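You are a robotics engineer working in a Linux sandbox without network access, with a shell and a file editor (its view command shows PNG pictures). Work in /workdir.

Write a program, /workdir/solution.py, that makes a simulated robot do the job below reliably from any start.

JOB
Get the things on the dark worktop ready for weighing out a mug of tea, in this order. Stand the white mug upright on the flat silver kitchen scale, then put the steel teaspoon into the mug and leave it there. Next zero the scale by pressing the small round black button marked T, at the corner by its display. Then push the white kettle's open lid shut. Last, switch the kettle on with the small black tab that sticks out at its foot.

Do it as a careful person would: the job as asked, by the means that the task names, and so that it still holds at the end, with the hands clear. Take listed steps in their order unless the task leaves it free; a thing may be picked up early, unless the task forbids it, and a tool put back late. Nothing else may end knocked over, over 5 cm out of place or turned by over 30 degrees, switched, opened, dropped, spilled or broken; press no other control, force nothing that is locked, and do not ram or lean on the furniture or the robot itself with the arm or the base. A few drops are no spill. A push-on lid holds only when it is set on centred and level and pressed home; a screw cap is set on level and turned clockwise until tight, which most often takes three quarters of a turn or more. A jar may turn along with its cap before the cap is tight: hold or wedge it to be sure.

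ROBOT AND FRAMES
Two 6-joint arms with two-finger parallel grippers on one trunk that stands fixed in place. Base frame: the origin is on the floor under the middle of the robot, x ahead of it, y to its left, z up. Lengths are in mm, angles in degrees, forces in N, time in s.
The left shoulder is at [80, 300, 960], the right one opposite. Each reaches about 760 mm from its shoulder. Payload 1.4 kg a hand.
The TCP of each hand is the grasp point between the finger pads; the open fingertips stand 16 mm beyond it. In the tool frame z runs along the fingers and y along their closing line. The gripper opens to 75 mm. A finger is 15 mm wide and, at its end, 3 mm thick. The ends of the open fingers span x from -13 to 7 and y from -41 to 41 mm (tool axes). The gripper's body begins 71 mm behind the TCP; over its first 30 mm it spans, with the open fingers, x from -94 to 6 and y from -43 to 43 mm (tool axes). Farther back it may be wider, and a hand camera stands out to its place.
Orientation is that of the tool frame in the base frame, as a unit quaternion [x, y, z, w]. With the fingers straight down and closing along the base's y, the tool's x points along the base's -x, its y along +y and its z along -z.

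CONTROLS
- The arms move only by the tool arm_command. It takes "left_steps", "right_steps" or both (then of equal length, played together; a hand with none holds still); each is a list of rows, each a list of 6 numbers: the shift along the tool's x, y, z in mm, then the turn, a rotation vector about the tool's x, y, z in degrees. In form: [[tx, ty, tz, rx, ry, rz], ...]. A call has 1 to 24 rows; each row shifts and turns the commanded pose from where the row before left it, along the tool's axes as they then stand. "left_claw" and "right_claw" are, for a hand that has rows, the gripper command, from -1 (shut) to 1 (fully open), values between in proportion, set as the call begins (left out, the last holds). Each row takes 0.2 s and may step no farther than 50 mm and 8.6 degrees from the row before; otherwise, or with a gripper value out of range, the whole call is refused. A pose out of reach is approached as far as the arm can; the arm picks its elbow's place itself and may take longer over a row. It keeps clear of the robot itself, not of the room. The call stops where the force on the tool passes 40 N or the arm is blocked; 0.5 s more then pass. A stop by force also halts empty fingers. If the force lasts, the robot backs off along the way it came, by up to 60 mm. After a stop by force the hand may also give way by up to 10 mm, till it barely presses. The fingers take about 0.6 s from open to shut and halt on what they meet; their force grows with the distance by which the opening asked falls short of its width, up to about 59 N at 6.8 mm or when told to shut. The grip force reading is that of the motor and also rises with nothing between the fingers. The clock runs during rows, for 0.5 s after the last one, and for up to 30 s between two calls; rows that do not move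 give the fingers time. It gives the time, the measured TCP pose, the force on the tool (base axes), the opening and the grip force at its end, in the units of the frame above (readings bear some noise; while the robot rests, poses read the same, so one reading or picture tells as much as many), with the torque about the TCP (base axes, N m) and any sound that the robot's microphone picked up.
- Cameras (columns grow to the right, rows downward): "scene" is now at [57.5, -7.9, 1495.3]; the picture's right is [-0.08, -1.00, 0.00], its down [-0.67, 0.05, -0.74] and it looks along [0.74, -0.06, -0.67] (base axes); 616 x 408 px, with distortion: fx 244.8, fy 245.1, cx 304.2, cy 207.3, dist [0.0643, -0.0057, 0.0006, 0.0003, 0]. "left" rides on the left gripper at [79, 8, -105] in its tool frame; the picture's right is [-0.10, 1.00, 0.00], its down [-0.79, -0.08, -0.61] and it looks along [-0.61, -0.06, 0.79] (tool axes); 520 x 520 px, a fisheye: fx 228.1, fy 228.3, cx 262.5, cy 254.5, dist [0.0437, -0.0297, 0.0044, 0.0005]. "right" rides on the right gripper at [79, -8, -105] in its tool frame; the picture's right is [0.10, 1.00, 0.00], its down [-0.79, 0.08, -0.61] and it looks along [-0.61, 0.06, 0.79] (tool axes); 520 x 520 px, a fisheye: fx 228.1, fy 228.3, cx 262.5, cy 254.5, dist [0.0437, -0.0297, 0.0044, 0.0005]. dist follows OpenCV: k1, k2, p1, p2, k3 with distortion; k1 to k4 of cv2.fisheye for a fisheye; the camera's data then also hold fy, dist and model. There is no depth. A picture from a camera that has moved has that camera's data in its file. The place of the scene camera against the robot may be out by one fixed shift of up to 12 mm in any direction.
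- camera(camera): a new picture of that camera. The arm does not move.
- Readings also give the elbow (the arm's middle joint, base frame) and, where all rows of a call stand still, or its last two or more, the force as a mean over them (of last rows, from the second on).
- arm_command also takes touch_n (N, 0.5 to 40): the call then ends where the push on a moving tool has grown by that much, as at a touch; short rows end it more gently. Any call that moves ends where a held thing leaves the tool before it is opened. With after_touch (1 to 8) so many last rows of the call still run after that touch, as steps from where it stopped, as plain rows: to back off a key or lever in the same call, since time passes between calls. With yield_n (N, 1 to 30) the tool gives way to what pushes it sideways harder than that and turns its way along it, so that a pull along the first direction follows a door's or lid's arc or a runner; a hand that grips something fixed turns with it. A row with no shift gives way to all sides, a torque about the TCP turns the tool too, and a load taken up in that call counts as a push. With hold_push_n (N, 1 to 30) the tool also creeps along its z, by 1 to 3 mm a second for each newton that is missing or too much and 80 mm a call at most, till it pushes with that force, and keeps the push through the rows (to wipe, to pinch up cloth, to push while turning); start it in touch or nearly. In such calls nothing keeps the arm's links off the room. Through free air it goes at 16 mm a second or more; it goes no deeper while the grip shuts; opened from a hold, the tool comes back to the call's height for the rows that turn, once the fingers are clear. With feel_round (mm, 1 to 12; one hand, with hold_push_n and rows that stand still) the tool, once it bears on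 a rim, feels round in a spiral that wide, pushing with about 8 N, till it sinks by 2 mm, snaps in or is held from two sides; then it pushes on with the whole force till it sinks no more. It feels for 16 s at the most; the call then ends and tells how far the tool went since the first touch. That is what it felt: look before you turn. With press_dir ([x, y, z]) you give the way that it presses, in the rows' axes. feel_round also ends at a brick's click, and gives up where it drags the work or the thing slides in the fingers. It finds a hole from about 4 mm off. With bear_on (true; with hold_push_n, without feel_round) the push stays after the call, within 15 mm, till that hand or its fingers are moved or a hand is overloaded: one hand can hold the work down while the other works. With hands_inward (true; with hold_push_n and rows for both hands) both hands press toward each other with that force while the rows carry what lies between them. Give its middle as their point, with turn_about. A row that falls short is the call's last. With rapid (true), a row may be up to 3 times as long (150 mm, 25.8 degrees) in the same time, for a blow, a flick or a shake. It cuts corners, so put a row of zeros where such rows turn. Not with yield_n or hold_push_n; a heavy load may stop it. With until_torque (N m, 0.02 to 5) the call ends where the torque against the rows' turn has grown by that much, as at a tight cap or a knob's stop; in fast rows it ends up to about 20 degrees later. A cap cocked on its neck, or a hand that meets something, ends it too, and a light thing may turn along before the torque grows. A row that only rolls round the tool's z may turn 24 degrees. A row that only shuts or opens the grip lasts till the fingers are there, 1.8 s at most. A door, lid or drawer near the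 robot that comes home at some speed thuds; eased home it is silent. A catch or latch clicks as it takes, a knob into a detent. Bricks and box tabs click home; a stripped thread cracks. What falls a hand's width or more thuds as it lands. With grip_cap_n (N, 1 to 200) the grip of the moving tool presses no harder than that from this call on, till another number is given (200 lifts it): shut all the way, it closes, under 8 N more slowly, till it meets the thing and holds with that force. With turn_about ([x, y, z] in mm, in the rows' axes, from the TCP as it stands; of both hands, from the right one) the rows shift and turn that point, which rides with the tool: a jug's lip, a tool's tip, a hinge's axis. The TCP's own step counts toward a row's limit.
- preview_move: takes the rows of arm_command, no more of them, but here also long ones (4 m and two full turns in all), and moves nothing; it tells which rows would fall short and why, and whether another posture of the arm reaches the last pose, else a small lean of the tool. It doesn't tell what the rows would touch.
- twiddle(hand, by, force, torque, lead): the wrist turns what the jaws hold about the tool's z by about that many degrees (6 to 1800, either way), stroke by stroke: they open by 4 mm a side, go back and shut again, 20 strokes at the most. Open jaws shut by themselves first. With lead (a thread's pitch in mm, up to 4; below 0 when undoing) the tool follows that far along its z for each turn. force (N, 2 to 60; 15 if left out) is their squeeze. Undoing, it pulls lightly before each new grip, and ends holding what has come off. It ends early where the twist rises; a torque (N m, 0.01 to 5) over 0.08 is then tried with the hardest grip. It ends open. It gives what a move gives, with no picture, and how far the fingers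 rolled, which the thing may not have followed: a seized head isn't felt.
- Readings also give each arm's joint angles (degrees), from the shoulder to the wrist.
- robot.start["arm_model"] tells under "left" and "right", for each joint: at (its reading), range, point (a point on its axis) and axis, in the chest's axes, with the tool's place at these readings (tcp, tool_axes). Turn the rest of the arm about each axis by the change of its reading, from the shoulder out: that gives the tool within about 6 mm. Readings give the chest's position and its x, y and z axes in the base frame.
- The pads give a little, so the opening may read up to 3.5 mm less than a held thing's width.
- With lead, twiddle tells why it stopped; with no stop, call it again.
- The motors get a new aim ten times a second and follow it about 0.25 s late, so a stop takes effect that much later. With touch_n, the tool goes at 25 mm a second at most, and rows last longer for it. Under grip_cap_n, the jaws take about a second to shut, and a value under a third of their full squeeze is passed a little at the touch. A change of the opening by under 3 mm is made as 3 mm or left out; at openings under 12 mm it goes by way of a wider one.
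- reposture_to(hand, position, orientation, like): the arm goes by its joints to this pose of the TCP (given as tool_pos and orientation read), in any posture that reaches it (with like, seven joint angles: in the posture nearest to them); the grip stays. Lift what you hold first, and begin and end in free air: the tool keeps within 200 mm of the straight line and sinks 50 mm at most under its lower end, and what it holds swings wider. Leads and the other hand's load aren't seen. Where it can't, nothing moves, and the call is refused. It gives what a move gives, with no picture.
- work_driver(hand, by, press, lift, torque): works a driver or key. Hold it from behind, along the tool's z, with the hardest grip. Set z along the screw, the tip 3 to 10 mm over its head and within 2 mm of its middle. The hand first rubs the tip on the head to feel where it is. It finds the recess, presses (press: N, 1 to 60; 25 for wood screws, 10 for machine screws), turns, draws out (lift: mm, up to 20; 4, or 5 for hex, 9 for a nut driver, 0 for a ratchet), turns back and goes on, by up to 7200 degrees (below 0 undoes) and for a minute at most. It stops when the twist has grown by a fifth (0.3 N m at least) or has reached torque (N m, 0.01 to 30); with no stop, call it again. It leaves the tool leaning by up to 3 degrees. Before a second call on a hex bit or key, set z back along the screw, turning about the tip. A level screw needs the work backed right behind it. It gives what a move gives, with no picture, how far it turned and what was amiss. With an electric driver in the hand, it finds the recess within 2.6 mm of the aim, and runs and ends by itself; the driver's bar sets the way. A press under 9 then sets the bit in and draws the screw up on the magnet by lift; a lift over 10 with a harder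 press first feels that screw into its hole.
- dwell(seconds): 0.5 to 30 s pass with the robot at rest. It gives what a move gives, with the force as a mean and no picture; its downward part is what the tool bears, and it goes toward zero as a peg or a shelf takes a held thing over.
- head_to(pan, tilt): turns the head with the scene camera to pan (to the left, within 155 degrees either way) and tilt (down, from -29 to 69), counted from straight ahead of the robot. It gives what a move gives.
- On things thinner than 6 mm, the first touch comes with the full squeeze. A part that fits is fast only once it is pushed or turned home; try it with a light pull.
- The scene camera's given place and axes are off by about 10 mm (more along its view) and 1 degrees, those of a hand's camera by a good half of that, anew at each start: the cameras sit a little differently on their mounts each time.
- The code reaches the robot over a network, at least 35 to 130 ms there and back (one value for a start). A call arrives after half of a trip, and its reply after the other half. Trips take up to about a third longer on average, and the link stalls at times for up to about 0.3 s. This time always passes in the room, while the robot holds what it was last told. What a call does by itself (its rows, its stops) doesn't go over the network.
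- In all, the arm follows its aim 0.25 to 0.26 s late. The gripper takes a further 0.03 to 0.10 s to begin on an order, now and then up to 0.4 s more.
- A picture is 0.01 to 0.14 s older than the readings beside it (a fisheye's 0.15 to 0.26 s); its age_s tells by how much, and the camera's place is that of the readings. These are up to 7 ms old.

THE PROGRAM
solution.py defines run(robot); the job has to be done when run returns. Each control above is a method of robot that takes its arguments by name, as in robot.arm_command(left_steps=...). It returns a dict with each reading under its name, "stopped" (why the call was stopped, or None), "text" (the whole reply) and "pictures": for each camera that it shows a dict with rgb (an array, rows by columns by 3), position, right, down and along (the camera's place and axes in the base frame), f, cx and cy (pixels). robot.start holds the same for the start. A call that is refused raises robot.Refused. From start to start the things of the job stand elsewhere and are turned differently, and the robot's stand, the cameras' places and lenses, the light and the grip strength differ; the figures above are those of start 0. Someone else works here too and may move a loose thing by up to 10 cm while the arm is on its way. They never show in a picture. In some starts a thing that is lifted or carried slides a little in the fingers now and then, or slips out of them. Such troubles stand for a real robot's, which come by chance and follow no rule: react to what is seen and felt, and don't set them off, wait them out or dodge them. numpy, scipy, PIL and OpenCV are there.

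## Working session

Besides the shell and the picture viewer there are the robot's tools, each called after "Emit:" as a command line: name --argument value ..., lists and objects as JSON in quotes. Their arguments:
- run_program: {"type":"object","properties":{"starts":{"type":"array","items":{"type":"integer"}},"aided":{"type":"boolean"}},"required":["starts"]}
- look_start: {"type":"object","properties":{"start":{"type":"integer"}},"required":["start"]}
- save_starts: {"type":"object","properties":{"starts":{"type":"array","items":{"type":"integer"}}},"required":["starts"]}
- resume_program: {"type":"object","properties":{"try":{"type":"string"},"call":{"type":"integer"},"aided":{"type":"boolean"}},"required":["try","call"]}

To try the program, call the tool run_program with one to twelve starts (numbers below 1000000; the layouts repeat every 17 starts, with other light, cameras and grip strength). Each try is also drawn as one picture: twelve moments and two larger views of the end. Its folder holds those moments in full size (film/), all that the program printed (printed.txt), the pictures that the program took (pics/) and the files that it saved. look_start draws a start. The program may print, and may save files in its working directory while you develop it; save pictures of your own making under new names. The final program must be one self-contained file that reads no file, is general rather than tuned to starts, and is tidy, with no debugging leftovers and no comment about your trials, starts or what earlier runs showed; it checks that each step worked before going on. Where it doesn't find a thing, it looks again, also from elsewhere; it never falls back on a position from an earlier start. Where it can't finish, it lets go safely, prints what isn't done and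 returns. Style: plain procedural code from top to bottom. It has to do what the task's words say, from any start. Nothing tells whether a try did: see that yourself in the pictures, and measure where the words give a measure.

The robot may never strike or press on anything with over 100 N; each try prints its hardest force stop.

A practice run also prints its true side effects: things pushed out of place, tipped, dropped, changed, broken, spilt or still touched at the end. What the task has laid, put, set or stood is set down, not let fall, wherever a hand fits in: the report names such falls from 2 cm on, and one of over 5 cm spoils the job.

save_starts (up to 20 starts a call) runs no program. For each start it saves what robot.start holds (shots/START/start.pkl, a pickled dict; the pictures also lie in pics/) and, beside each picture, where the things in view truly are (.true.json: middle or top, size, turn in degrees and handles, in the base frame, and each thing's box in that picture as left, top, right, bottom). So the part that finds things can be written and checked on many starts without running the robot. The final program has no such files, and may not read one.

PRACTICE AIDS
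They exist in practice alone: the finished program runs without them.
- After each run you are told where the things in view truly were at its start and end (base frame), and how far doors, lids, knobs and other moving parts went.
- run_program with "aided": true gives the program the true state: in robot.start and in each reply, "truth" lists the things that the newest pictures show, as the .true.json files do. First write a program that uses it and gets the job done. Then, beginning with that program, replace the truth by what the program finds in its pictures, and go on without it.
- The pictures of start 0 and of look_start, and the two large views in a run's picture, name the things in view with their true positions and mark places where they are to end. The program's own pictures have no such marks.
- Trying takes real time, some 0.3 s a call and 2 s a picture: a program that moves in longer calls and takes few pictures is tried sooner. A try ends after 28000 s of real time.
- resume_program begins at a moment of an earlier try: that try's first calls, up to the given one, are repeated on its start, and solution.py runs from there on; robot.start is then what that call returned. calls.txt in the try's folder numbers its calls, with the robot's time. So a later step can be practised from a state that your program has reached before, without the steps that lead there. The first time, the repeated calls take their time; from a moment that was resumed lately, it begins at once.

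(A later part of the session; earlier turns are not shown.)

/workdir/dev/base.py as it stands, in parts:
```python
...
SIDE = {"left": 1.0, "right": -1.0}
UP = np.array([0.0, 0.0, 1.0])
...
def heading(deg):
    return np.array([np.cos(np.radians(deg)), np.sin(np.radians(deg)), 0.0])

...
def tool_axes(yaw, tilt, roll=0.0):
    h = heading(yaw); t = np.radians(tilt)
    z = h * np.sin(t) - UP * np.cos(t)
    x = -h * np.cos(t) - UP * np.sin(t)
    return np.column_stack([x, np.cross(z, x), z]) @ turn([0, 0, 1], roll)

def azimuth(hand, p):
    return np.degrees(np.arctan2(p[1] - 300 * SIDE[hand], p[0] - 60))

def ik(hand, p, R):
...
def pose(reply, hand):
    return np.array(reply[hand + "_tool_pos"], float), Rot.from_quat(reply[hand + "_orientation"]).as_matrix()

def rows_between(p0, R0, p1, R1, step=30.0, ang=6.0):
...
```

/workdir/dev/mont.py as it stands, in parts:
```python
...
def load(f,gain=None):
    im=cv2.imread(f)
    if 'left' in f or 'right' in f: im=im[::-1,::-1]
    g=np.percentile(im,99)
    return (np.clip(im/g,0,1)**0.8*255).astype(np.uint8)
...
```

Emit:
run_program --starts '[0,9]'

```text
start 0: the program ran to its end; ended at 39 s after 40 calls; force stops 0; side effects: none; picture: runs/003_start0/film.png
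truly, at the start (base frame, mm): mug middle [614.0, -355.0, 957.0], turned 142.0 degrees; kitchen scale pan top [637.0, 192.0, 928.0], turned 180.0 degrees; teaspoon middle [599.0, -126.0, 917.0], turned -134.0 degrees; tea mug top [628.0, -366.0, 917.0], turned 142.0 degrees; kitchen scale tare button middle [582.0, 296.0, 929.0], slid to -0.0 (shut 0.0, open 2.0); kettle lid middle [763.0, -155.0, 1182.0], turned to 82.0 degrees (shut 0.0, open 82.0); kettle switch middle [665.0, -157.0, 948.0], turned to 0.0 degrees (shut 0.0, open 14.0); kitchen scale middle [637.0, 210.0, 919.0], turned 180.0 degrees
truly, at the end (base frame, mm): mug middle [614.0, -355.0, 957.0], turned 142.0 degrees; kitchen scale pan top [637.0, 192.0, 928.0], turned 180.0 degrees; teaspoon middle [599.0, -126.0, 917.0], turned -134.0 degrees; tea mug top [628.0, -366.0, 917.0], turned 142.0 degrees; kitchen scale tare button middle [582.0, 296.0, 929.0], slid to -0.0 (shut 0.0, open 2.0); kettle lid middle [763.0, -155.0, 1182.0], turned to 82.0 degrees (shut 0.0, open 82.0); kettle switch middle [665.0, -157.0, 948.0], turned to 0.0 degrees (shut 0.0, open 14.0)
truly, parts that move: kitchen scale tare button slides from 0 (shut) to 2 (open) mm: -0 at the start, -0 to -0 on the way, -0 at the end; kettle lid turns from 0 (shut) to 82 (open) degrees: 82 at the start, 82 to 82 on the way, 82 at the end; kettle switch turns from 0 (shut) to 14 (open) degrees: 0 at the start, 0 to 0 on the way, 0 at the end; top sink counter drawer slides from 0 (shut) to 475 (open) mm: 0 at the start, 0 to 0 on the way, 0 at the end; dial turns from 0 (shut) to 355 (open) degrees: 0 at the start, 0 to 0 on the way, 0 at the end
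.4] ik [39. -9. 97. 63. -7. 12.] 386 None False
right t 4.8 want [ 258.2 -571.7  983.4] err [ 0.6  2.2 -4.3] [ 0.5  0.6 -0. ] ik [-48.  20.  81.  79.  -1. -48.] 430 None False
right t 6.8 want [ 300. -480. 1060.] err [-2.1 -2.8  3.4] [-0.6 -0.1 -0.2] ik [-39.  -9.  97.  63.   7. -12.] 386 None False
left t 10.3 want [ 440.  300. 1100.] err [-5.8 -2.3  5.3] [ 0.2 -1.1 -0.5] ik [ 0.  6. 75. 64.  0.  0.] 445 None False
left t 12.0 want [ 440.  170. 1100.] err [3.1 1.1 0.5] [-0.2 -0.1  0.1] ik [-20.  11.  68.  66.   5.  -7.] 458 None False
left t 13.7 want [ 440.   40. 1100.] err [ 1.5  1.1 -0.3] [ 0.1 -0.3  0. ] ik [-36.  29.  44.  74.   9. -13.] 498 None False
left t 14.8 want [ 440.  -60. 1100.] err [ 0.4 57.4 -0.2] [-0.4  0.   3.1] ik [-46.  48.  14.  85.  11. -16.] 545 None True
left t 15.8 want [ 540.  -34. 1100.] err [-93.   29.5   1.5] [2.  5.2 4.6] ik [-36.  51.  14.  73.   5.  -6.] 559 None True
left t 17.3 want [ 540.   56. 1100.] err [-25.  -16.    2.9] [ 0.   0.2 -0.3] ik [-28.  48.  14.  76.   4.  -5.] 524 None True
left t 19.2 want [ 540.  173. 1100.] err [  2.9  -1.5 -14.3] [ 1.3  2.3 -0.2] ik [-15.  28.  48.  61.   2.  -3.] 493 None False
left t 20.6 want [ 540.  290. 1100.] err [-0.2  3.4 -0.7] [-0.3  0.2  0.2] ik [-1. 23. 56. 59.  0. -0.] 481 None False
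left t 23.5 want [ 300.  480. 1060.] err [3.1 4.2 3.7] [ 0.5 -1.1 -0.3] ik [39. -9. 97. 63. -7. 12.] 386 None False
right t 25.1 want [ 440. -480. 1100.] err [-4.1 -0.8  2.6] [-0.1 -0.5  0. ] ik [-27.  16.  62.  67.   7. -10.] 471 None False
right t 26.8 want [ 440. -350. 1100.] err [ 5.6  0.5 -2.4] [0.6 0.5 0.1] ik [-8.  7. 74. 65.  2. -3.] 447 None False
right t 28.5 want [ 440. -220. 1100.] err [-3.8  0.8  0.7] [-0.3 -0.4  0.2] ik [13.  8. 72. 65. -3.  5.] 450 None False
right t 30.3 want [ 440.  -90. 1100.] err [ 2.5 -2.3 -1.1] [ 0.  -0.2 -0.1] ik [31. 20. 57. 69. -8. 11.] 480 None False
right t 31.7 want [ 540. -101. 1100.] err [-1.3  2.7 -1. ] [-0.7  0.8 -0.5] ik [23. 38. 32. 68. -4.  4.] 510 None False
right t 33.2 want [ 540. -218. 1100.] err [ 5.9 -1.6  3. ] [ 0.5 -2.  -0. ] ik [10. 25. 53. 60. -2.  2.] 486 None False
right t 34.7 want [ 540. -335. 1100.] err [-1.5  1.  -3.7] [ 0.1  1.2 -0.1] ik [-4. 23. 56. 59.  1. -1.] 482 None False
right t 36.1 want [ 540. -452. 1100.] err [-1.5  2.2  2.6] [-0.2 -0.4 -0. ] ik [-18.  31.  45.  63.   3.  -3.] 498 None False
right t 38.6 want [ 300. -480. 1060.] err [ 2.9 -7.1  0.5] [-0.3  0.   0.1] ik [-39.  -9.  97.  63.   7. -12.] 386 None False

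start 9: the program ran to its end; ended at 39 s after 40 calls; force stops 0; side effects: none; picture: runs/003_start9/film.png
truly, at the start (base frame, mm): mug middle [529.0, -482.0, 957.0], turned -138.0 degrees; kitchen scale pan top [587.0, 42.0, 928.0], turned 180.0 degrees; teaspoon middle [469.0, -233.0, 917.0], turned 66.0 degrees; tea mug top [542.0, -470.0, 917.0], turned -138.0 degrees; kitchen scale tare button middle [532.0, 146.0, 929.0], slid to -0.0 (shut 0.0, open 2.0); kettle lid middle [713.0, -305.0, 1182.0], turned to 82.0 degrees (shut 0.0, open 82.0); kettle switch middle [615.0, -307.0, 948.0], turned to 0.0 degrees (shut 0.0, open 14.0); kitchen scale middle [587.0, 60.0, 919.0], turned 180.0 degrees
truly, at the end (base frame, mm): mug middle [529.0, -482.0, 957.0], turned -138.0 degrees; kitchen scale pan top [587.0, 42.0, 928.0], turned 180.0 degrees; teaspoon middle [469.0, -233.0, 917.0], turned 66.0 degrees; tea mug top [542.0, -470.0, 917.0], turned -138.0 degrees; kitchen scale tare button middle [532.0, 146.0, 929.0], slid to -0.0 (shut 0.0, open 2.0); kettle lid middle [713.0, -305.0, 1182.0], turned to 82.0 degrees (shut 0.0, open 82.0); kettle switch middle [615.0, -307.0, 948.0], turned to 0.0 degrees (shut 0.0, open 14.0); dial middle [700.0, -480.0, 958.0], turned to 0.0 degrees (shut 0.0, open 355.0); kitchen timer middle [700.0, -480.0, 927.0], turned -90.0 degrees
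truly, parts that move: kitchen scale tare button slides from 0 (shut) to 2 (open) mm: -0 at the start, -0 to -0 on the way, -0 at the end; kettle lid turns from 0 (shut) to 82 (open) degrees: 82 at the start, 82 to 82 on the way, 82 at the end; kettle switch turns from 0 (shut) to 14 (open) degrees: 0 at the start, 0 to 0 on the way, 0 at the end; dial turns from 0 (shut) to 355 (open) degrees: 0 at the start, 0 to 0 on the way, 0 at the end; top sink counter drawer slides from 0 (shut) to 475 (open) mm: 0 at the start, 0 to 0 on the way, 0 at the end; tap spout turns from 0 (shut) to 60 (open) degrees: 0 at the start, 0 to 0 on the way, 0 at the end
0.1  0.1] ik [39. -9. 97. 63. -7. 12.] 386 None False
right t 4.8 want [ 194.5 -609.7  976.5] err [ 0.3  2.8 -5.3] [ 0.8  0.5 -0.1] ik [-60.  18.  84.  77.  -1. -60.] 422 None False
right t 6.8 want [ 300. -480. 1060.] err [-2.8 -2.4  4.3] [-0.5 -0.1  0.5] ik [-39.  -9.  97.  63.   7. -12.] 386 None False
left t 10.4 want [ 440.  300. 1100.] err [ 0.6 -1.1  1.3] [ 0.  -0.6 -0.1] ik [ 0.  6. 75. 64.  0.  0.] 445 None False
left t 12.1 want [ 440.  170. 1100.] err [1.  3.6 0.5] [-0.2  0.2 -0.1] ik [-20.  11.  68.  66.   5.  -7.] 458 None False
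left t 13.8 want [ 440.   40. 1100.] err [-0.3 -1.2  0.4] [ 0.2 -0.2  0. ] ik [-36.  29.  44.  74.   9. -13.] 498 None False
left t 14.9 want [ 440.  -60. 1100.] err [ 0.3 58.9  2.9] [-0.4 -0.3  3.2] ik [-46.  48.  14.  85.  11. -16.] 545 None True
left t 15.9 want [ 540.  -34. 1100.] err [-94.1  30.8  -4.1] [2.9 6.1 4.7] ik [-36.  51.  14.  73.   5.  -6.] 559 None True
left t 17.2 want [ 540.   56. 1100.] err [-39.5 -22.3   2.2] [ 0.8  1.6 -0.4] ik [-28.  48.  14.  76.   4.  -5.] 524 None True
left t 19.1 want [ 540.  173. 1100.] err [  2.4  -4.5 -11.7] [ 0.5  1.2 -0.1] ik [-15.  28.  48.  61.   2.  -3.] 493 None False
left t 20.8 want [ 540.  290. 1100.] err [0.6 2.3 2.8] [-0.2  0.1 -0.1] ik [-1. 23. 56. 59.  0. -0.] 481 None False
left t 23.7 want [ 300.  480. 1060.] err [ 1.4  1.1 -1.1] [-0. -1.  0.] ik [39. -9. 97. 63. -7. 12.] 386 None False
right t 25.4 want [ 440. -480. 1100.] err [-1.3  0.4  3.1] [-0.3 -0.3 -0.4] ik [-27.  16.  62.  67.   7. -10.] 471 None False
right t 27.1 want [ 440. -350. 1100.] err [ 3.8 -0.7 -3.7] [0.5 0.4 0.1] ik [-8.  7. 74. 65.  2. -3.] 447 None False
right t 28.8 want [ 440. -220. 1100.] err [-2.9 -1.1  2.1] [-0.1 -0.5  0.2] ik [13.  8. 72. 65. -3.  5.] 450 None False
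right t 30.6 want [ 440.  -90. 1100.] err [2.3 0.2 2. ] [-0.1 -0.2 -0.3] ik [31. 20. 57. 69. -8. 11.] 480 None False
right t 32.1 want [ 540. -101. 1100.] err [-6.3  1.1 -2. ] [-0.3  0.7  0. ] ik [23. 38. 32. 68. -4.  4.] 510 None False
right t 33.7 want [ 540. -218. 1100.] err [ 6.8  1.2 -6.4] [-0.   0.2 -0. ] ik [10. 25. 53. 60. -2.  2.] 486 None False
right t 35.2 want [ 540. -335. 1100.] err [ 1.5  1.8 -1.5] [ 0.1  0.3 -0.2] ik [-4. 23. 56. 59.  1. -1.] 482 None False
right t 36.7 want [ 540. -452. 1100.] err [-2.9 -3.2  7. ] [-0.2 -1.1  0. ] ik [-18.  31.  45.  63.   3.  -3.] 498 None False
right t 39.2 want [ 300. -480. 1060.] err [ 2.4 -3.2 -3.3] [-0.1  0.1  0.1] ik [-39.  -9.  97.  63.   7. -12.] 386 None False
```

```bash
cd /workdir; ls runs/003_start0; cat > dev/cam.py <<'E'
def cam_pose(pic):
    axes = np.column_stack([pic["right"], pic["down"], pic["along"]])
    return np.array(pic["position"], float), Rot.from_matrix(axes).as_matrix()

def project(view, points, place=None):
    t, R = place or view["place"]
    c = (np.asarray(points, float) - t) @ R
    r = np.hypot(c[..., 0], c[..., 1]) + 1e-9
    k = view["dist"]
    if view["model"] == "fisheye":
        a = np.arctan2(r, c[..., 2]); q = a * a
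        a = np.where(a < 1.3, a * (1 + q * (k[0] + q * (k[1] + q * (k[2] + q * k[3])))), a)
        x, y = c[..., 0] * a / r, c[..., 1] * a / r
    else:
        z = np.maximum(c[..., 2], r / 2)
        x, y = c[..., 0] / z, c[..., 1] / z
        q = x * x + y * y
        g = 1 + q * (k[0] + q * (k[1] + q * k[4]))
        x, y = x * g + 2 * k[2] * x * y + k[3] * (q + 2 * x * x), y * g + k[2] * (q + 2 * y * y) + 2 * k[3] * x * y
    return np.stack([view["f"] * x + view["cx"], view["fy"] * y + view["cy"]], -1)

def rays(view, pixels):
    K = np.array([[view["f"], 0, view["cx"]], [0, view["fy"], view["cy"]], [0, 0, 1]])
    undo = cv2.fisheye.undistortPoints if view["model"] == "fisheye" else cv2.undistortPoints
    xy = undo(np.asarray(pixels, float).reshape(-1, 1, 2), K, np.asarray(view["dist"], float)).reshape(-1, 2)
    d = np.column_stack([xy, np.ones(len(xy))])
    return d / np.linalg.norm(d, axis=1, keepdims=True)
E
cat > dev/t1.py <<'E'
exec(open('dev/base.py').read()); exec(open('dev/cam.py').read())
import sys
D=pickle.load(open(sys.argv[1],'rb'))
ims=[]
for s in D['shots']:
    v=dict(s['pic']); v['place']=cam_pose(v)
    X,Y=np.meshgrid(np.arange(850,380,-1.),np.arange(400,-600,-1.),indexing='ij')
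    px=project(v,np.dstack([X,Y,X*0+910])).astype(np.float32)
    o=cv2.remap(v['rgb'],px,None,cv2.INTER_CUBIC)
    g=np.percentile(v['rgb'],98)
    ims.append((np.clip(o/g,0,1)**0.8*255).astype(np.uint8)[...,::-1])
sel=[0,2,3,11,12,14]
cv2.imwrite('v/a.png',cv2.resize(np.vstack([np.hstack([ims[sel[i]],ims[sel[i+1]]]) for i in (0,2,4)]),None,fx=.8,fy=.8,interpolation=cv2.INTER_AREA))
E
python3 dev/t1.py runs/003_start0/survey.pkl
```

```text
calls.txt
film
film.png
pics
printed.txt
solution.py
survey.pkl
```

View /workdir/v/a.png

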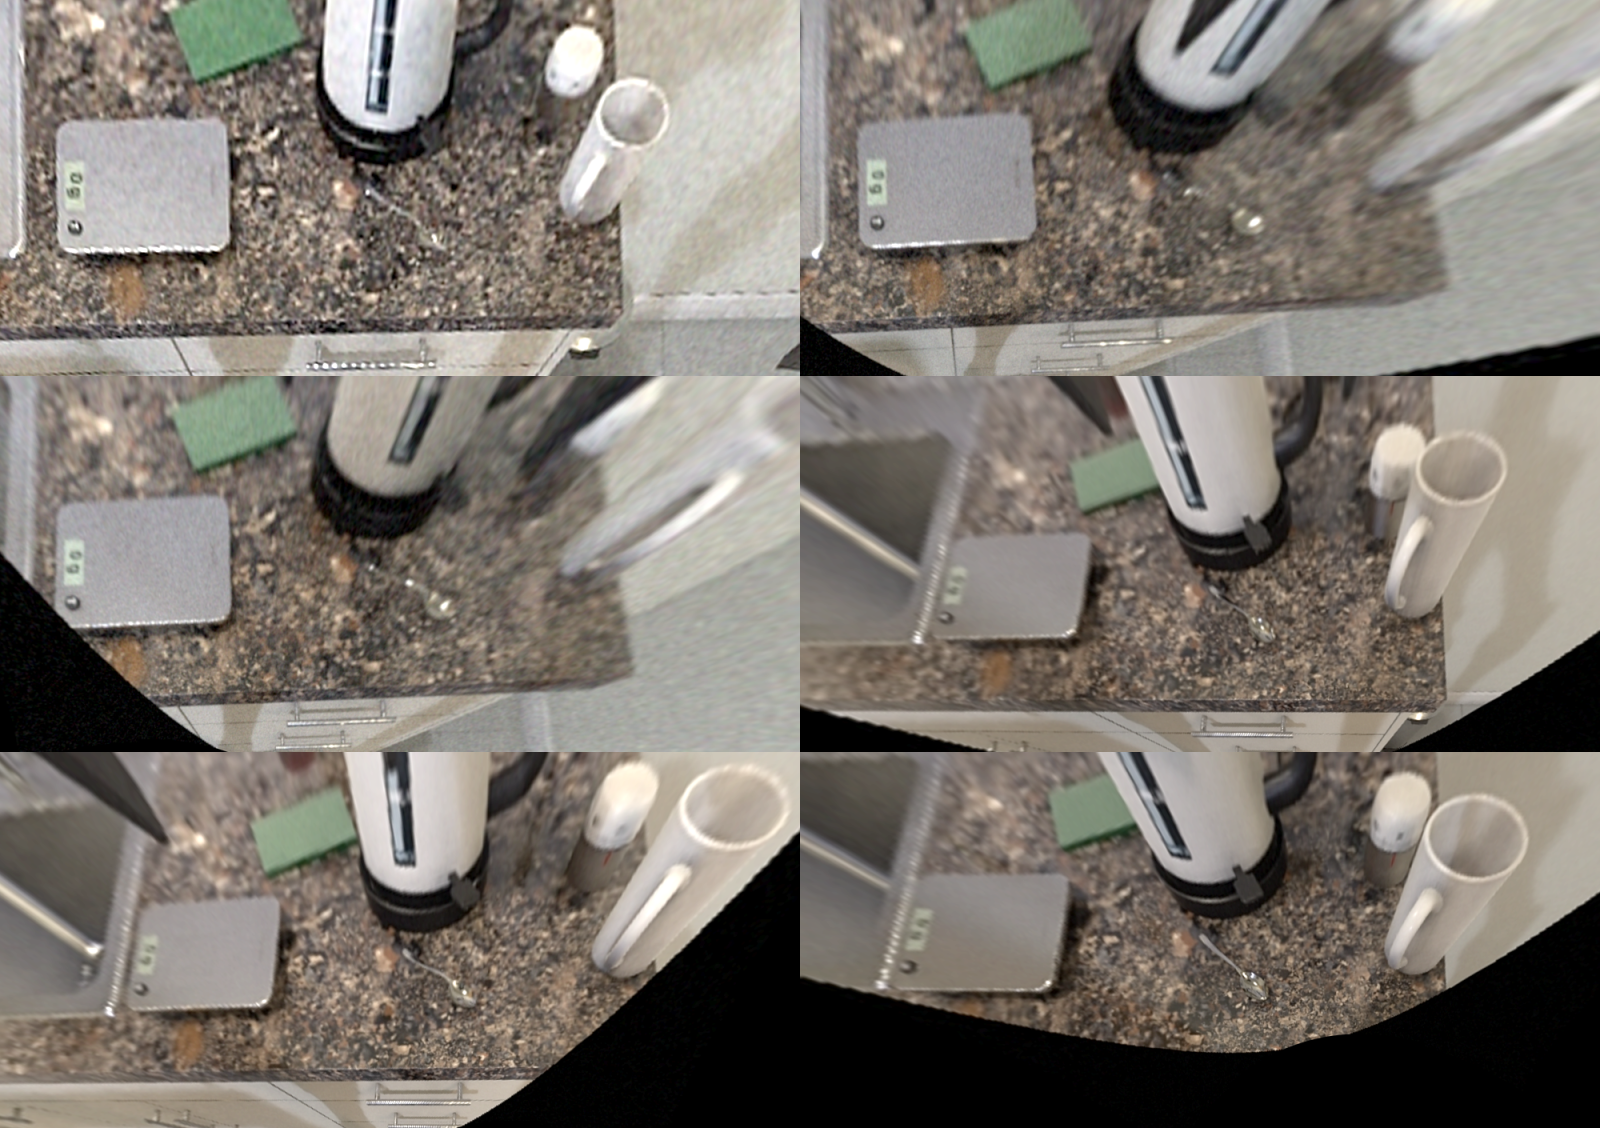

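```bash
cd /workdir; cat > dev/map.py <<'E'
from scipy.optimize import least_squares

def new_view(pic, hand=None, tool=None):
    view = dict(pic)
    view["place"] = view["read"] = cam_pose(pic)
    view["hand"], view["tool"] = hand, tool
    rgb = pic["rgb"].astype(np.float32)
    view["grey"] = rgb.mean(2)
    h, w = view["grey"].shape
    free = np.ones((h, w), np.uint8)
    if hand:
        v, u = np.mgrid[:h, :w]
        free[np.hypot(u - w / 2, v - h / 2) > 0.485 * w] = 0
        for sign in (1, -1):
            wedge = np.array([[0, 33, 24], [0, 46, 22], [8, 72, -62], [8, 72, -90], [8, 55, -140], [8, 0, -140],
                              [8, 0, -50], [-40, 30, -50]]) * [1, sign, 1]
            outline = project(view, tool[0] + wedge @ tool[1].T)
            cv2.fillPoly(free, [np.int32(outline)], 0)
    view["free"] = free
    return view

def grid(lo, hi, step, z):
    x, y = np.meshgrid(np.arange(lo[0], hi[0], step), np.arange(lo[1], hi[1], step), indexing="ij")
    return np.dstack([x, y, np.full_like(x, z, dtype=float)])

def sample(view, image, points):
    px = project(view, points).astype(np.float32)
    return cv2.remap(image, px, None, cv2.INTER_LINEAR), cv2.remap(view["free"], px, None, cv2.INTER_NEAREST) > 0

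def blur(image, sigma):
    return cv2.GaussianBlur(image, (0, 0), sigma)

def find_features(view, top):
    t = view["place"][0]
    step = 1.5 if view["hand"] else 2.0
    pts = grid((330, t[1] - 450), (880, t[1] + 450), step, top) if view["hand"] else grid((330, -700), (900, 500), step, top)
    img, ok = sample(view, np.log(view["grey"] + 5), pts)
    ok &= np.linalg.norm(pts - t, axis=2) < 2.8 * (t[2] - top)
    img = np.clip(128 + 130 * (img - blur(img, 25 / step)), 0, 255).astype(np.uint8)
    sift = cv2.SIFT_create(2500, contrastThreshold=0.02)
    keys = {k.pt: k for k in sift.detect(img, cv2.erode(ok.astype(np.uint8), np.ones((9, 9))))}
    keys = [cv2.KeyPoint(*k.pt, k.size, 0, k.response, k.octave) for k in keys.values() if 3 < k.size * step < 25]
    keys, desc = sift.compute(img, keys)
    xy = pts[0, 0, :2] + step * (np.array([k.pt for k in keys]).reshape(-1, 2)[:, ::-1] - 0.25)
    c = (np.column_stack([xy, np.full(len(xy), top)]) - t) @ view["place"][1]
    view["rays"], view["desc"] = c / np.linalg.norm(c, axis=1, keepdims=True), desc

def on_plane(place, dirs, z):
    d = dirs @ place[1].T
    return place[0] + d * ((z - place[0][2]) / np.minimum(d[:, 2:], -0.02))

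def match(a, b, top):
    if min(len(a["rays"]), len(b["rays"])) < 20:
        return None
    pa, pb = (on_plane(v["place"], v["rays"], top)[:, :2] for v in (a, b))
    near = (cdist(pa, pb) < 130).astype(np.uint8)
    pairs = cv2.BFMatcher().knnMatch(a["desc"], b["desc"], 2, mask=near, compactResult=True)
    ij = np.array([(m[0].queryIdx, m[0].trainIdx) for m in pairs if len(m) == 2 and m[0].distance < 0.8 * m[1].distance])
    if len(ij) < 20:
        return None
    H, good = cv2.findHomography(pa[ij[:, 0]], pb[ij[:, 1]], cv2.RANSAC, 2.5)
    if H is None or good.sum() < 16:
        return None
    ij = ij[good.ravel() > 0]
    return a["rays"][ij[:, 0]], b["rays"][ij[:, 1]]
from scipy.spatial.distance import cdist

def nudged(view, q):
    t, R = view["read"]
    pivot = view["tool"][0] if view["hand"] else t
    Q = Rot.from_rotvec(np.radians(q[3:])).as_matrix()
    return pivot + Q @ (t - pivot) + q[:3], Q @ R

def mismatch(pa, pb, da, db, top):
    out = []
    for p, d, q, e in ((pa, da, pb, db), (pb, db, pa, da)):
        c = (on_plane(p, d, top) - q[0]) @ q[1]
        out.append(c / np.linalg.norm(c, axis=1, keepdims=True) - e)
    return out
E
cat > dev/t2.py <<'E'
for f in ('base','cam','map'): exec(open(f'dev/{f}.py').read())
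import sys,time
np.set_printoptions(precision=1,suppress=True,linewidth=200)
D=pickle.load(open(sys.argv[1],'rb'))
V=[new_view(s['pic'],None if s['cam']=='scene' else s['cam'],None if s['cam']=='scene' else pose(s['reply'],s['cam'])) for s in D['shots']]
t0=time.time()
for v in V: find_features(v,900.)
print([len(v['rays']) for v in V],time.time()-t0)
L=[]
for i in range(len(V)):
    row=[]
    for j in range(i):
        m=match(V[i],V[j],900.)
        row.append(0 if m is None else len(m[0]))
        if m is not None:
            k=np.linspace(0,len(m[0])-1,min(60,len(m[0]))).astype(int)
            L.append((i,j,m[0][k],m[1][k]))
    print(i,row)
print(time.time()-t0)
def res(x):
    P=[nudged(v,x[1+6*i:7+6*i]) for i,v in enumerate(V)]
    r=[]
    for i,j,a,b in L:
        e=mismatch(P[i],P[j],a,b,900+x[0])
        r.append(e[0].ravel()*230 if V[j]['hand'] is None else (e[0]-0*e[1]).ravel()*115); r.append(e[1].ravel()*(0 if V[j]['hand'] is None else 115))
    for i,v in enumerate(V): r.append(x[1+6*i:7+6*i]/([8,8,8,6,6,6] if v['hand'] else [25,25,25,2,2,2]))
    return np.concatenate(r)
s=least_squares(res,np.zeros(1+6*len(V)),loss='soft_l1',max_nfev=25)
print(time.time()-t0,'top',900+s.x[0],'rms',np.sqrt(np.mean(s.fun**2)))
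for i,v in enumerate(V):
    v['place']=nudged(v,s.x[1+6*i:7+6*i]); print(i,v['hand'],s.x[1+6*i:7+6*i], v['tool'][0] if v['hand'] else '')
pickle.dump((V,900+s.x[0]),open('v/ba.pkl','wb'))
g=grid((400,-600),(850,400),1.,900+s.x[0])
acc=0;n=0
for v in V[1:]:
    o,ok=sample(v,v['rgb'].astype(np.float32)/np.percentile(v['rgb'],98),g)
    w=ok*(200/np.linalg.norm(g-v['place'][0],axis=2))**6
    acc=acc+o*w[...,None]; n=n+w
cv2.imwrite('v/a.png',cv2.resize((np.clip(acc/(n[...,None]+1e-9),0,1)**.8*255).astype(np.uint8)[::-1,::-1,::-1],None,fx=1.5,fy=1.5))
E
python3 dev/t2.py runs/003_start0/survey.pkl
```

```text
[2100, 1504, 1490, 1442, 1418, 1504, 1336, 1287, 1042, 748, 1133, 1398, 1644, 1206, 1120, 900, 498] 2.1059629917144775
0 []
1 [280]
2 [321, 408]
3 [362, 257, 438]
4 [377, 192, 352, 614]
5 [376, 198, 346, 619, 793]
6 [357, 123, 288, 505, 516, 546]
7 [296, 205, 394, 399, 395, 399, 407]
8 [207, 233, 233, 199, 179, 177, 192, 290]
9 [102, 0, 0, 24, 39, 46, 38, 0, 0]
10 [257, 54, 103, 195, 215, 228, 178, 113, 29, 241]
11 [358, 114, 182, 286, 315, 322, 254, 163, 66, 218, 524]
12 [414, 179, 281, 406, 451, 467, 386, 243, 113, 138, 398, 611]
13 [204, 59, 107, 158, 165, 165, 167, 114, 82, 20, 140, 241, 362]
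14 [250, 64, 111, 194, 231, 237, 252, 159, 106, 83, 320, 439, 481, 337]
15 [150, 0, 28, 71, 96, 95, 117, 53, 33, 142, 321, 284, 273, 203, 352]
16 [34, 0, 0, 0, 0, 0, 0, 0, 0, 88, 93, 69, 62, 44, 72, 103]
3.381253480911255
14.711068391799927 top 896.991389983081 rms 0.14589942127166844
0 None [ 0.2 -3.8 11.3 -0.1 -0.5 -0.6] 
1 left [-0.8  3.5 -4.9  1.7 -2.6 -1.5] [ 434.2  297.7 1105.3]
2 left [ 1.2 -0.  -5.8  1.1 -2.9 -1.6] [ 443.1  171.1 1100.5]
3 left [ 2.5 -3.1 -6.1  0.6 -3.1 -1.4] [ 441.5   41.1 1099.7]
4 left [ 3.  -5.5 -5.1  0.3 -3.3 -1.4] [ 440.4   -2.6 1099.8]
5 left [-0.3 -5.4 -7.8  1.  -2.5 -1.7] [ 447.    -4.5 1101.5]
6 left [ 1.9 -4.9 -5.1  1.2 -2.8 -1.4] [ 515.    40.  1102.9]
7 left [ 1.3 -1.  -4.6  1.5 -2.9 -1.4] [ 542.9  171.5 1085.7]
8 left [-0.1  0.7 -3.9  2.  -2.5 -1.4] [ 539.8  293.4 1099.3]
9 right [ 0.6 -9.4  6.4 -1.9 -6.1  1.8] [ 435.9 -480.8 1102.6]
10 right [ 1.9 -2.4  6.   0.2 -6.2  2.1] [ 445.6 -349.5 1097.6]
11 right [-0.1  4.5  5.3  2.2 -5.6  2.1] [ 436.2 -219.2 1100.7]
12 right [-4.8 10.3  3.7  3.5 -4.5  2.1] [ 442.5  -92.3 1098.9]
13 right [-2.9 11.  33.2  4.4 -8.6  2.3] [ 538.7  -98.3 1099. ]
14 right [-4.   6.  -0.   1.4 -4.9  2.2] [ 545.9 -219.6 1103. ]
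15 right [-0.1  2.5  4.8  0.3 -5.7  2.3] [ 538.5 -334.  1096.3]
16 right [-0.1 -2.1  6.3 -0.8 -6.   2.4] [ 538.5 -449.8 1102.6]
```

View /workdir/v/a.png

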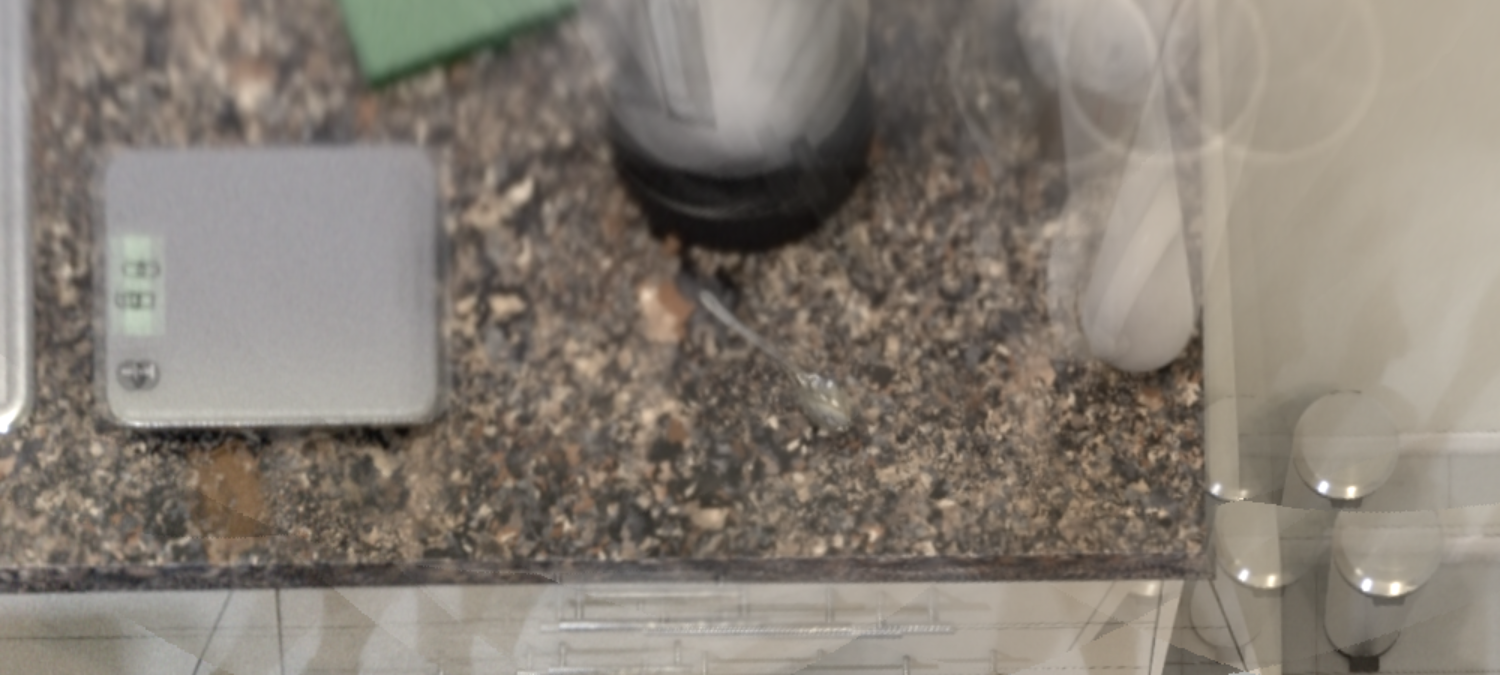

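```bash
cd /workdir; cat >> dev/base.py <<'E'

def fk(hand, joints):
    j = np.radians(joints)
    out = np.array([np.cos(j[0]), np.sin(j[0]), 0.0]); n = np.array([-out[1], out[0], 0.0])
    def lean(a):
        return out * np.sin(a) + UP * np.cos(a)
    u, a5 = lean(j[1] + j[2] + j[3]), lean(j[1] + j[2] + j[3] + np.pi / 2)
    z = u * np.cos(j[4]) + n * np.sin(j[4])
    b = n * np.cos(j[4]) - u * np.sin(j[4])
    x, y = a5 * np.cos(j[5]) + b * np.sin(j[5]), b * np.cos(j[5]) - a5 * np.sin(j[5])
    wrist = np.array([60, 300 * SIDE[hand], 960]) + 20 * out + 264 * lean(j[1]) + 252.2 * lean(j[1] + j[2] - np.radians(13.76)) + 74 * u
    return wrist + 166.3 * z + 44.1 * x, np.column_stack([x, y, z])
E
cat > dev/t3.py <<'E'
for f in ('base','cam','map'): exec(open(f'dev/{f}.py').read())
np.set_printoptions(precision=2,suppress=True,linewidth=200)
V,top=pickle.load(open('v/ba.pkl','rb'))
for v in V[1::5]:
    p,R=v['tool']; q,Q=fk(v['hand'],ik(v['hand'],p,R)[0]); print(q-p,np.abs(Q-R).max(), 'cam in tool',R.T@(v['read'][0]-p))
out=[]
for r in ('003_start0','003_start9'):
  D=pickle.load(open(f'runs/{r}/survey.pkl','rb')); row=[]
  for h in SIDE:
    S=[s for s in D['shots'] if s['cam']==h]
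    m=np.max([s['pic']['rgb'].mean(2) for s in S],0)
    m=np.clip(m/np.percentile(m,90),0,1)*255
    v=dict(S[0]['pic']); v['place']=cam_pose(v); p,R=pose(S[0]['reply'],h)
    im=cv2.cvtColor(cv2.resize(m[190:290,170:370].astype(np.uint8),None,fx=4,fy=4,interpolation=cv2.INTER_CUBIC),cv2.COLOR_GRAY2BGR)
    for x in (-13,0,7):
      for y in (-37.5,37.5):
        u=project(v,p+R@[x,y,16]); cv2.circle(im,(int((u[0]-170+.5)*4),int((u[1]-190+.5)*4)),2,(0,0,255),-1)
    row.append(im)
  out.append(np.hstack(row))
cv2.imwrite('v/a.png',np.vstack(out))
E
python3 dev/t3.py
```

```text
[-0.  0. -0.] 5.551115123125783e-16 cam in tool [  79.16    8.02 -104.75]
[-0.09  0.06 -0.1 ] 4.440892098500626e-16 cam in tool [  79.53    7.96 -104.36]
[0. 0. 0.] 2.220446049250313e-16 cam in tool [  78.57   -8.13 -104.17]
[ 0.  0. -0.] 2.220446049250313e-16 cam in tool [  78.41   -8.12 -103.91]
```

View /workdir/v/a.png

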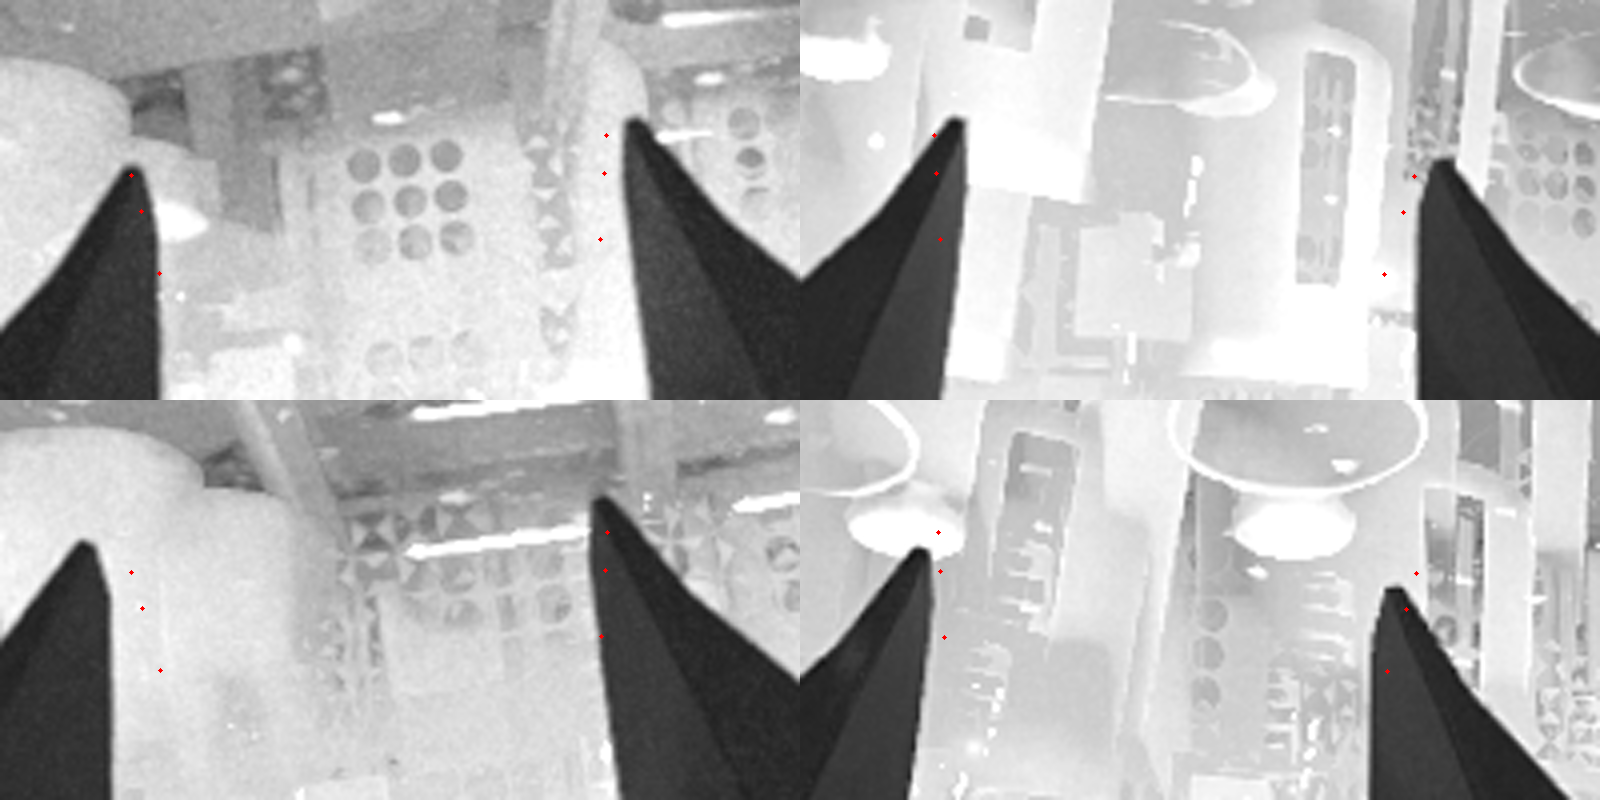

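```bash
cd /workdir; cat > dev/e3.py <<'E'
def run(robot):
    S = {"r": robot.start}; shots = []
    T = {t["name"]: t for t in robot.start["truth"]}
    def go(hand, p, R, **kw):
        p = np.array(p, float)
        rows = rows_between(*pose(S["r"], hand), p, R) + [[0] * 6] * 2
        for i in range(0, len(rows), 24):
            S["r"] = r = robot.arm_command(**{hand + "_steps": rows[i:i + 24]}, **kw)
        if r["stopped"] or "reach" in r["text"]: print(hand, p, r["stopped"])
    def ok(h, p, R):
        j, d = ik(h, np.array(p, float), R)
        return d < 503 and abs(j[3]) < 84 and abs(j[5]) < 114
    def at(h, p, tilt, tag, yaw=None, roll=0):
        for t in range(tilt, 80, 4):
            R = tool_axes(azimuth(h, p) if yaw is None else yaw, t, roll)
            if ok(h, p, R):
                go(h, p, R); snap(h, tag); return
    def snap(cam, tag):
        r = robot.camera(camera=cam)
        shots.append(dict(cam=cam, tag=tag, pic=r["pictures"][cam], reply={k: v for k, v in r.items() if k != "pictures"}))
    def park(h):
        go(h, [300, 480 * SIDE[h], 1060], tool_axes(25 * SIDE[h], 30))
    for h in SIDE:
        p, R = pose(S["r"], h)
        go(h, p + [-30, 0, 90], R)
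        park(h)
    S["r"] = robot.head_to(pan=-10, tilt=45)
    snap("scene", "survey")
    for h, ys in (("left", (330, 180, 30)), ("right", (-430, -260, -90))):
        for y in ys:
            at(h, [470, y, 1085], 28, "survey")
        if h == "left":
            b = np.array(T["kitchen scale tare button"]["centre"])
            at(h, b + [-10, -30, 130], 25, "scale"); at(h, b + [0, 0, 60], 25, "scale"); at(h, b + [0, 0, 70], 25, "scale", roll=60)
            at(h, b + [-30, -60, 110], 25, "scale", roll=-100)
            at(h, b + [-30, -30, 130], 25, "scale")
        else:
            s = np.array(T["teaspoon"]["centre"]); m = np.array(T["mug"]["centre"]); k = np.array(T["kettle switch"]["centre"])
            u = heading(azimuth(h, s)); n = np.cross(UP, u)
            for o in (-50, 0, 50):
                q = s + n * o + u * 10; q[0] = min(q[0], k[0] - 60); q[2] = 1055
                at(h, q, 15, "spoon")
            if np.linalg.norm((s - m)[:2]) > 170:
                q = s + [0, 0, 0]; q[0] = min(q[0], k[0] - 60); q[2] = 975
                at(h, q, 15, "spoonlow"); q[2] = 1060; at(h, q, 15, "spoon")
            at(h, m + [0, 20, 115], 40, "mug")
            at(h, k + [-70, 0, 125], 30, "switch")
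            at(h, k + [-40, 0, 230], 75, "lid")
            at(h, [450, -300, 1100], 40, "back")
        park(h)
    pickle.dump(dict(shots=shots, truth=T), open("survey.pkl", "wb"))
E
cat dev/base.py dev/e3.py > solution.py
```

```text
(no output)
```

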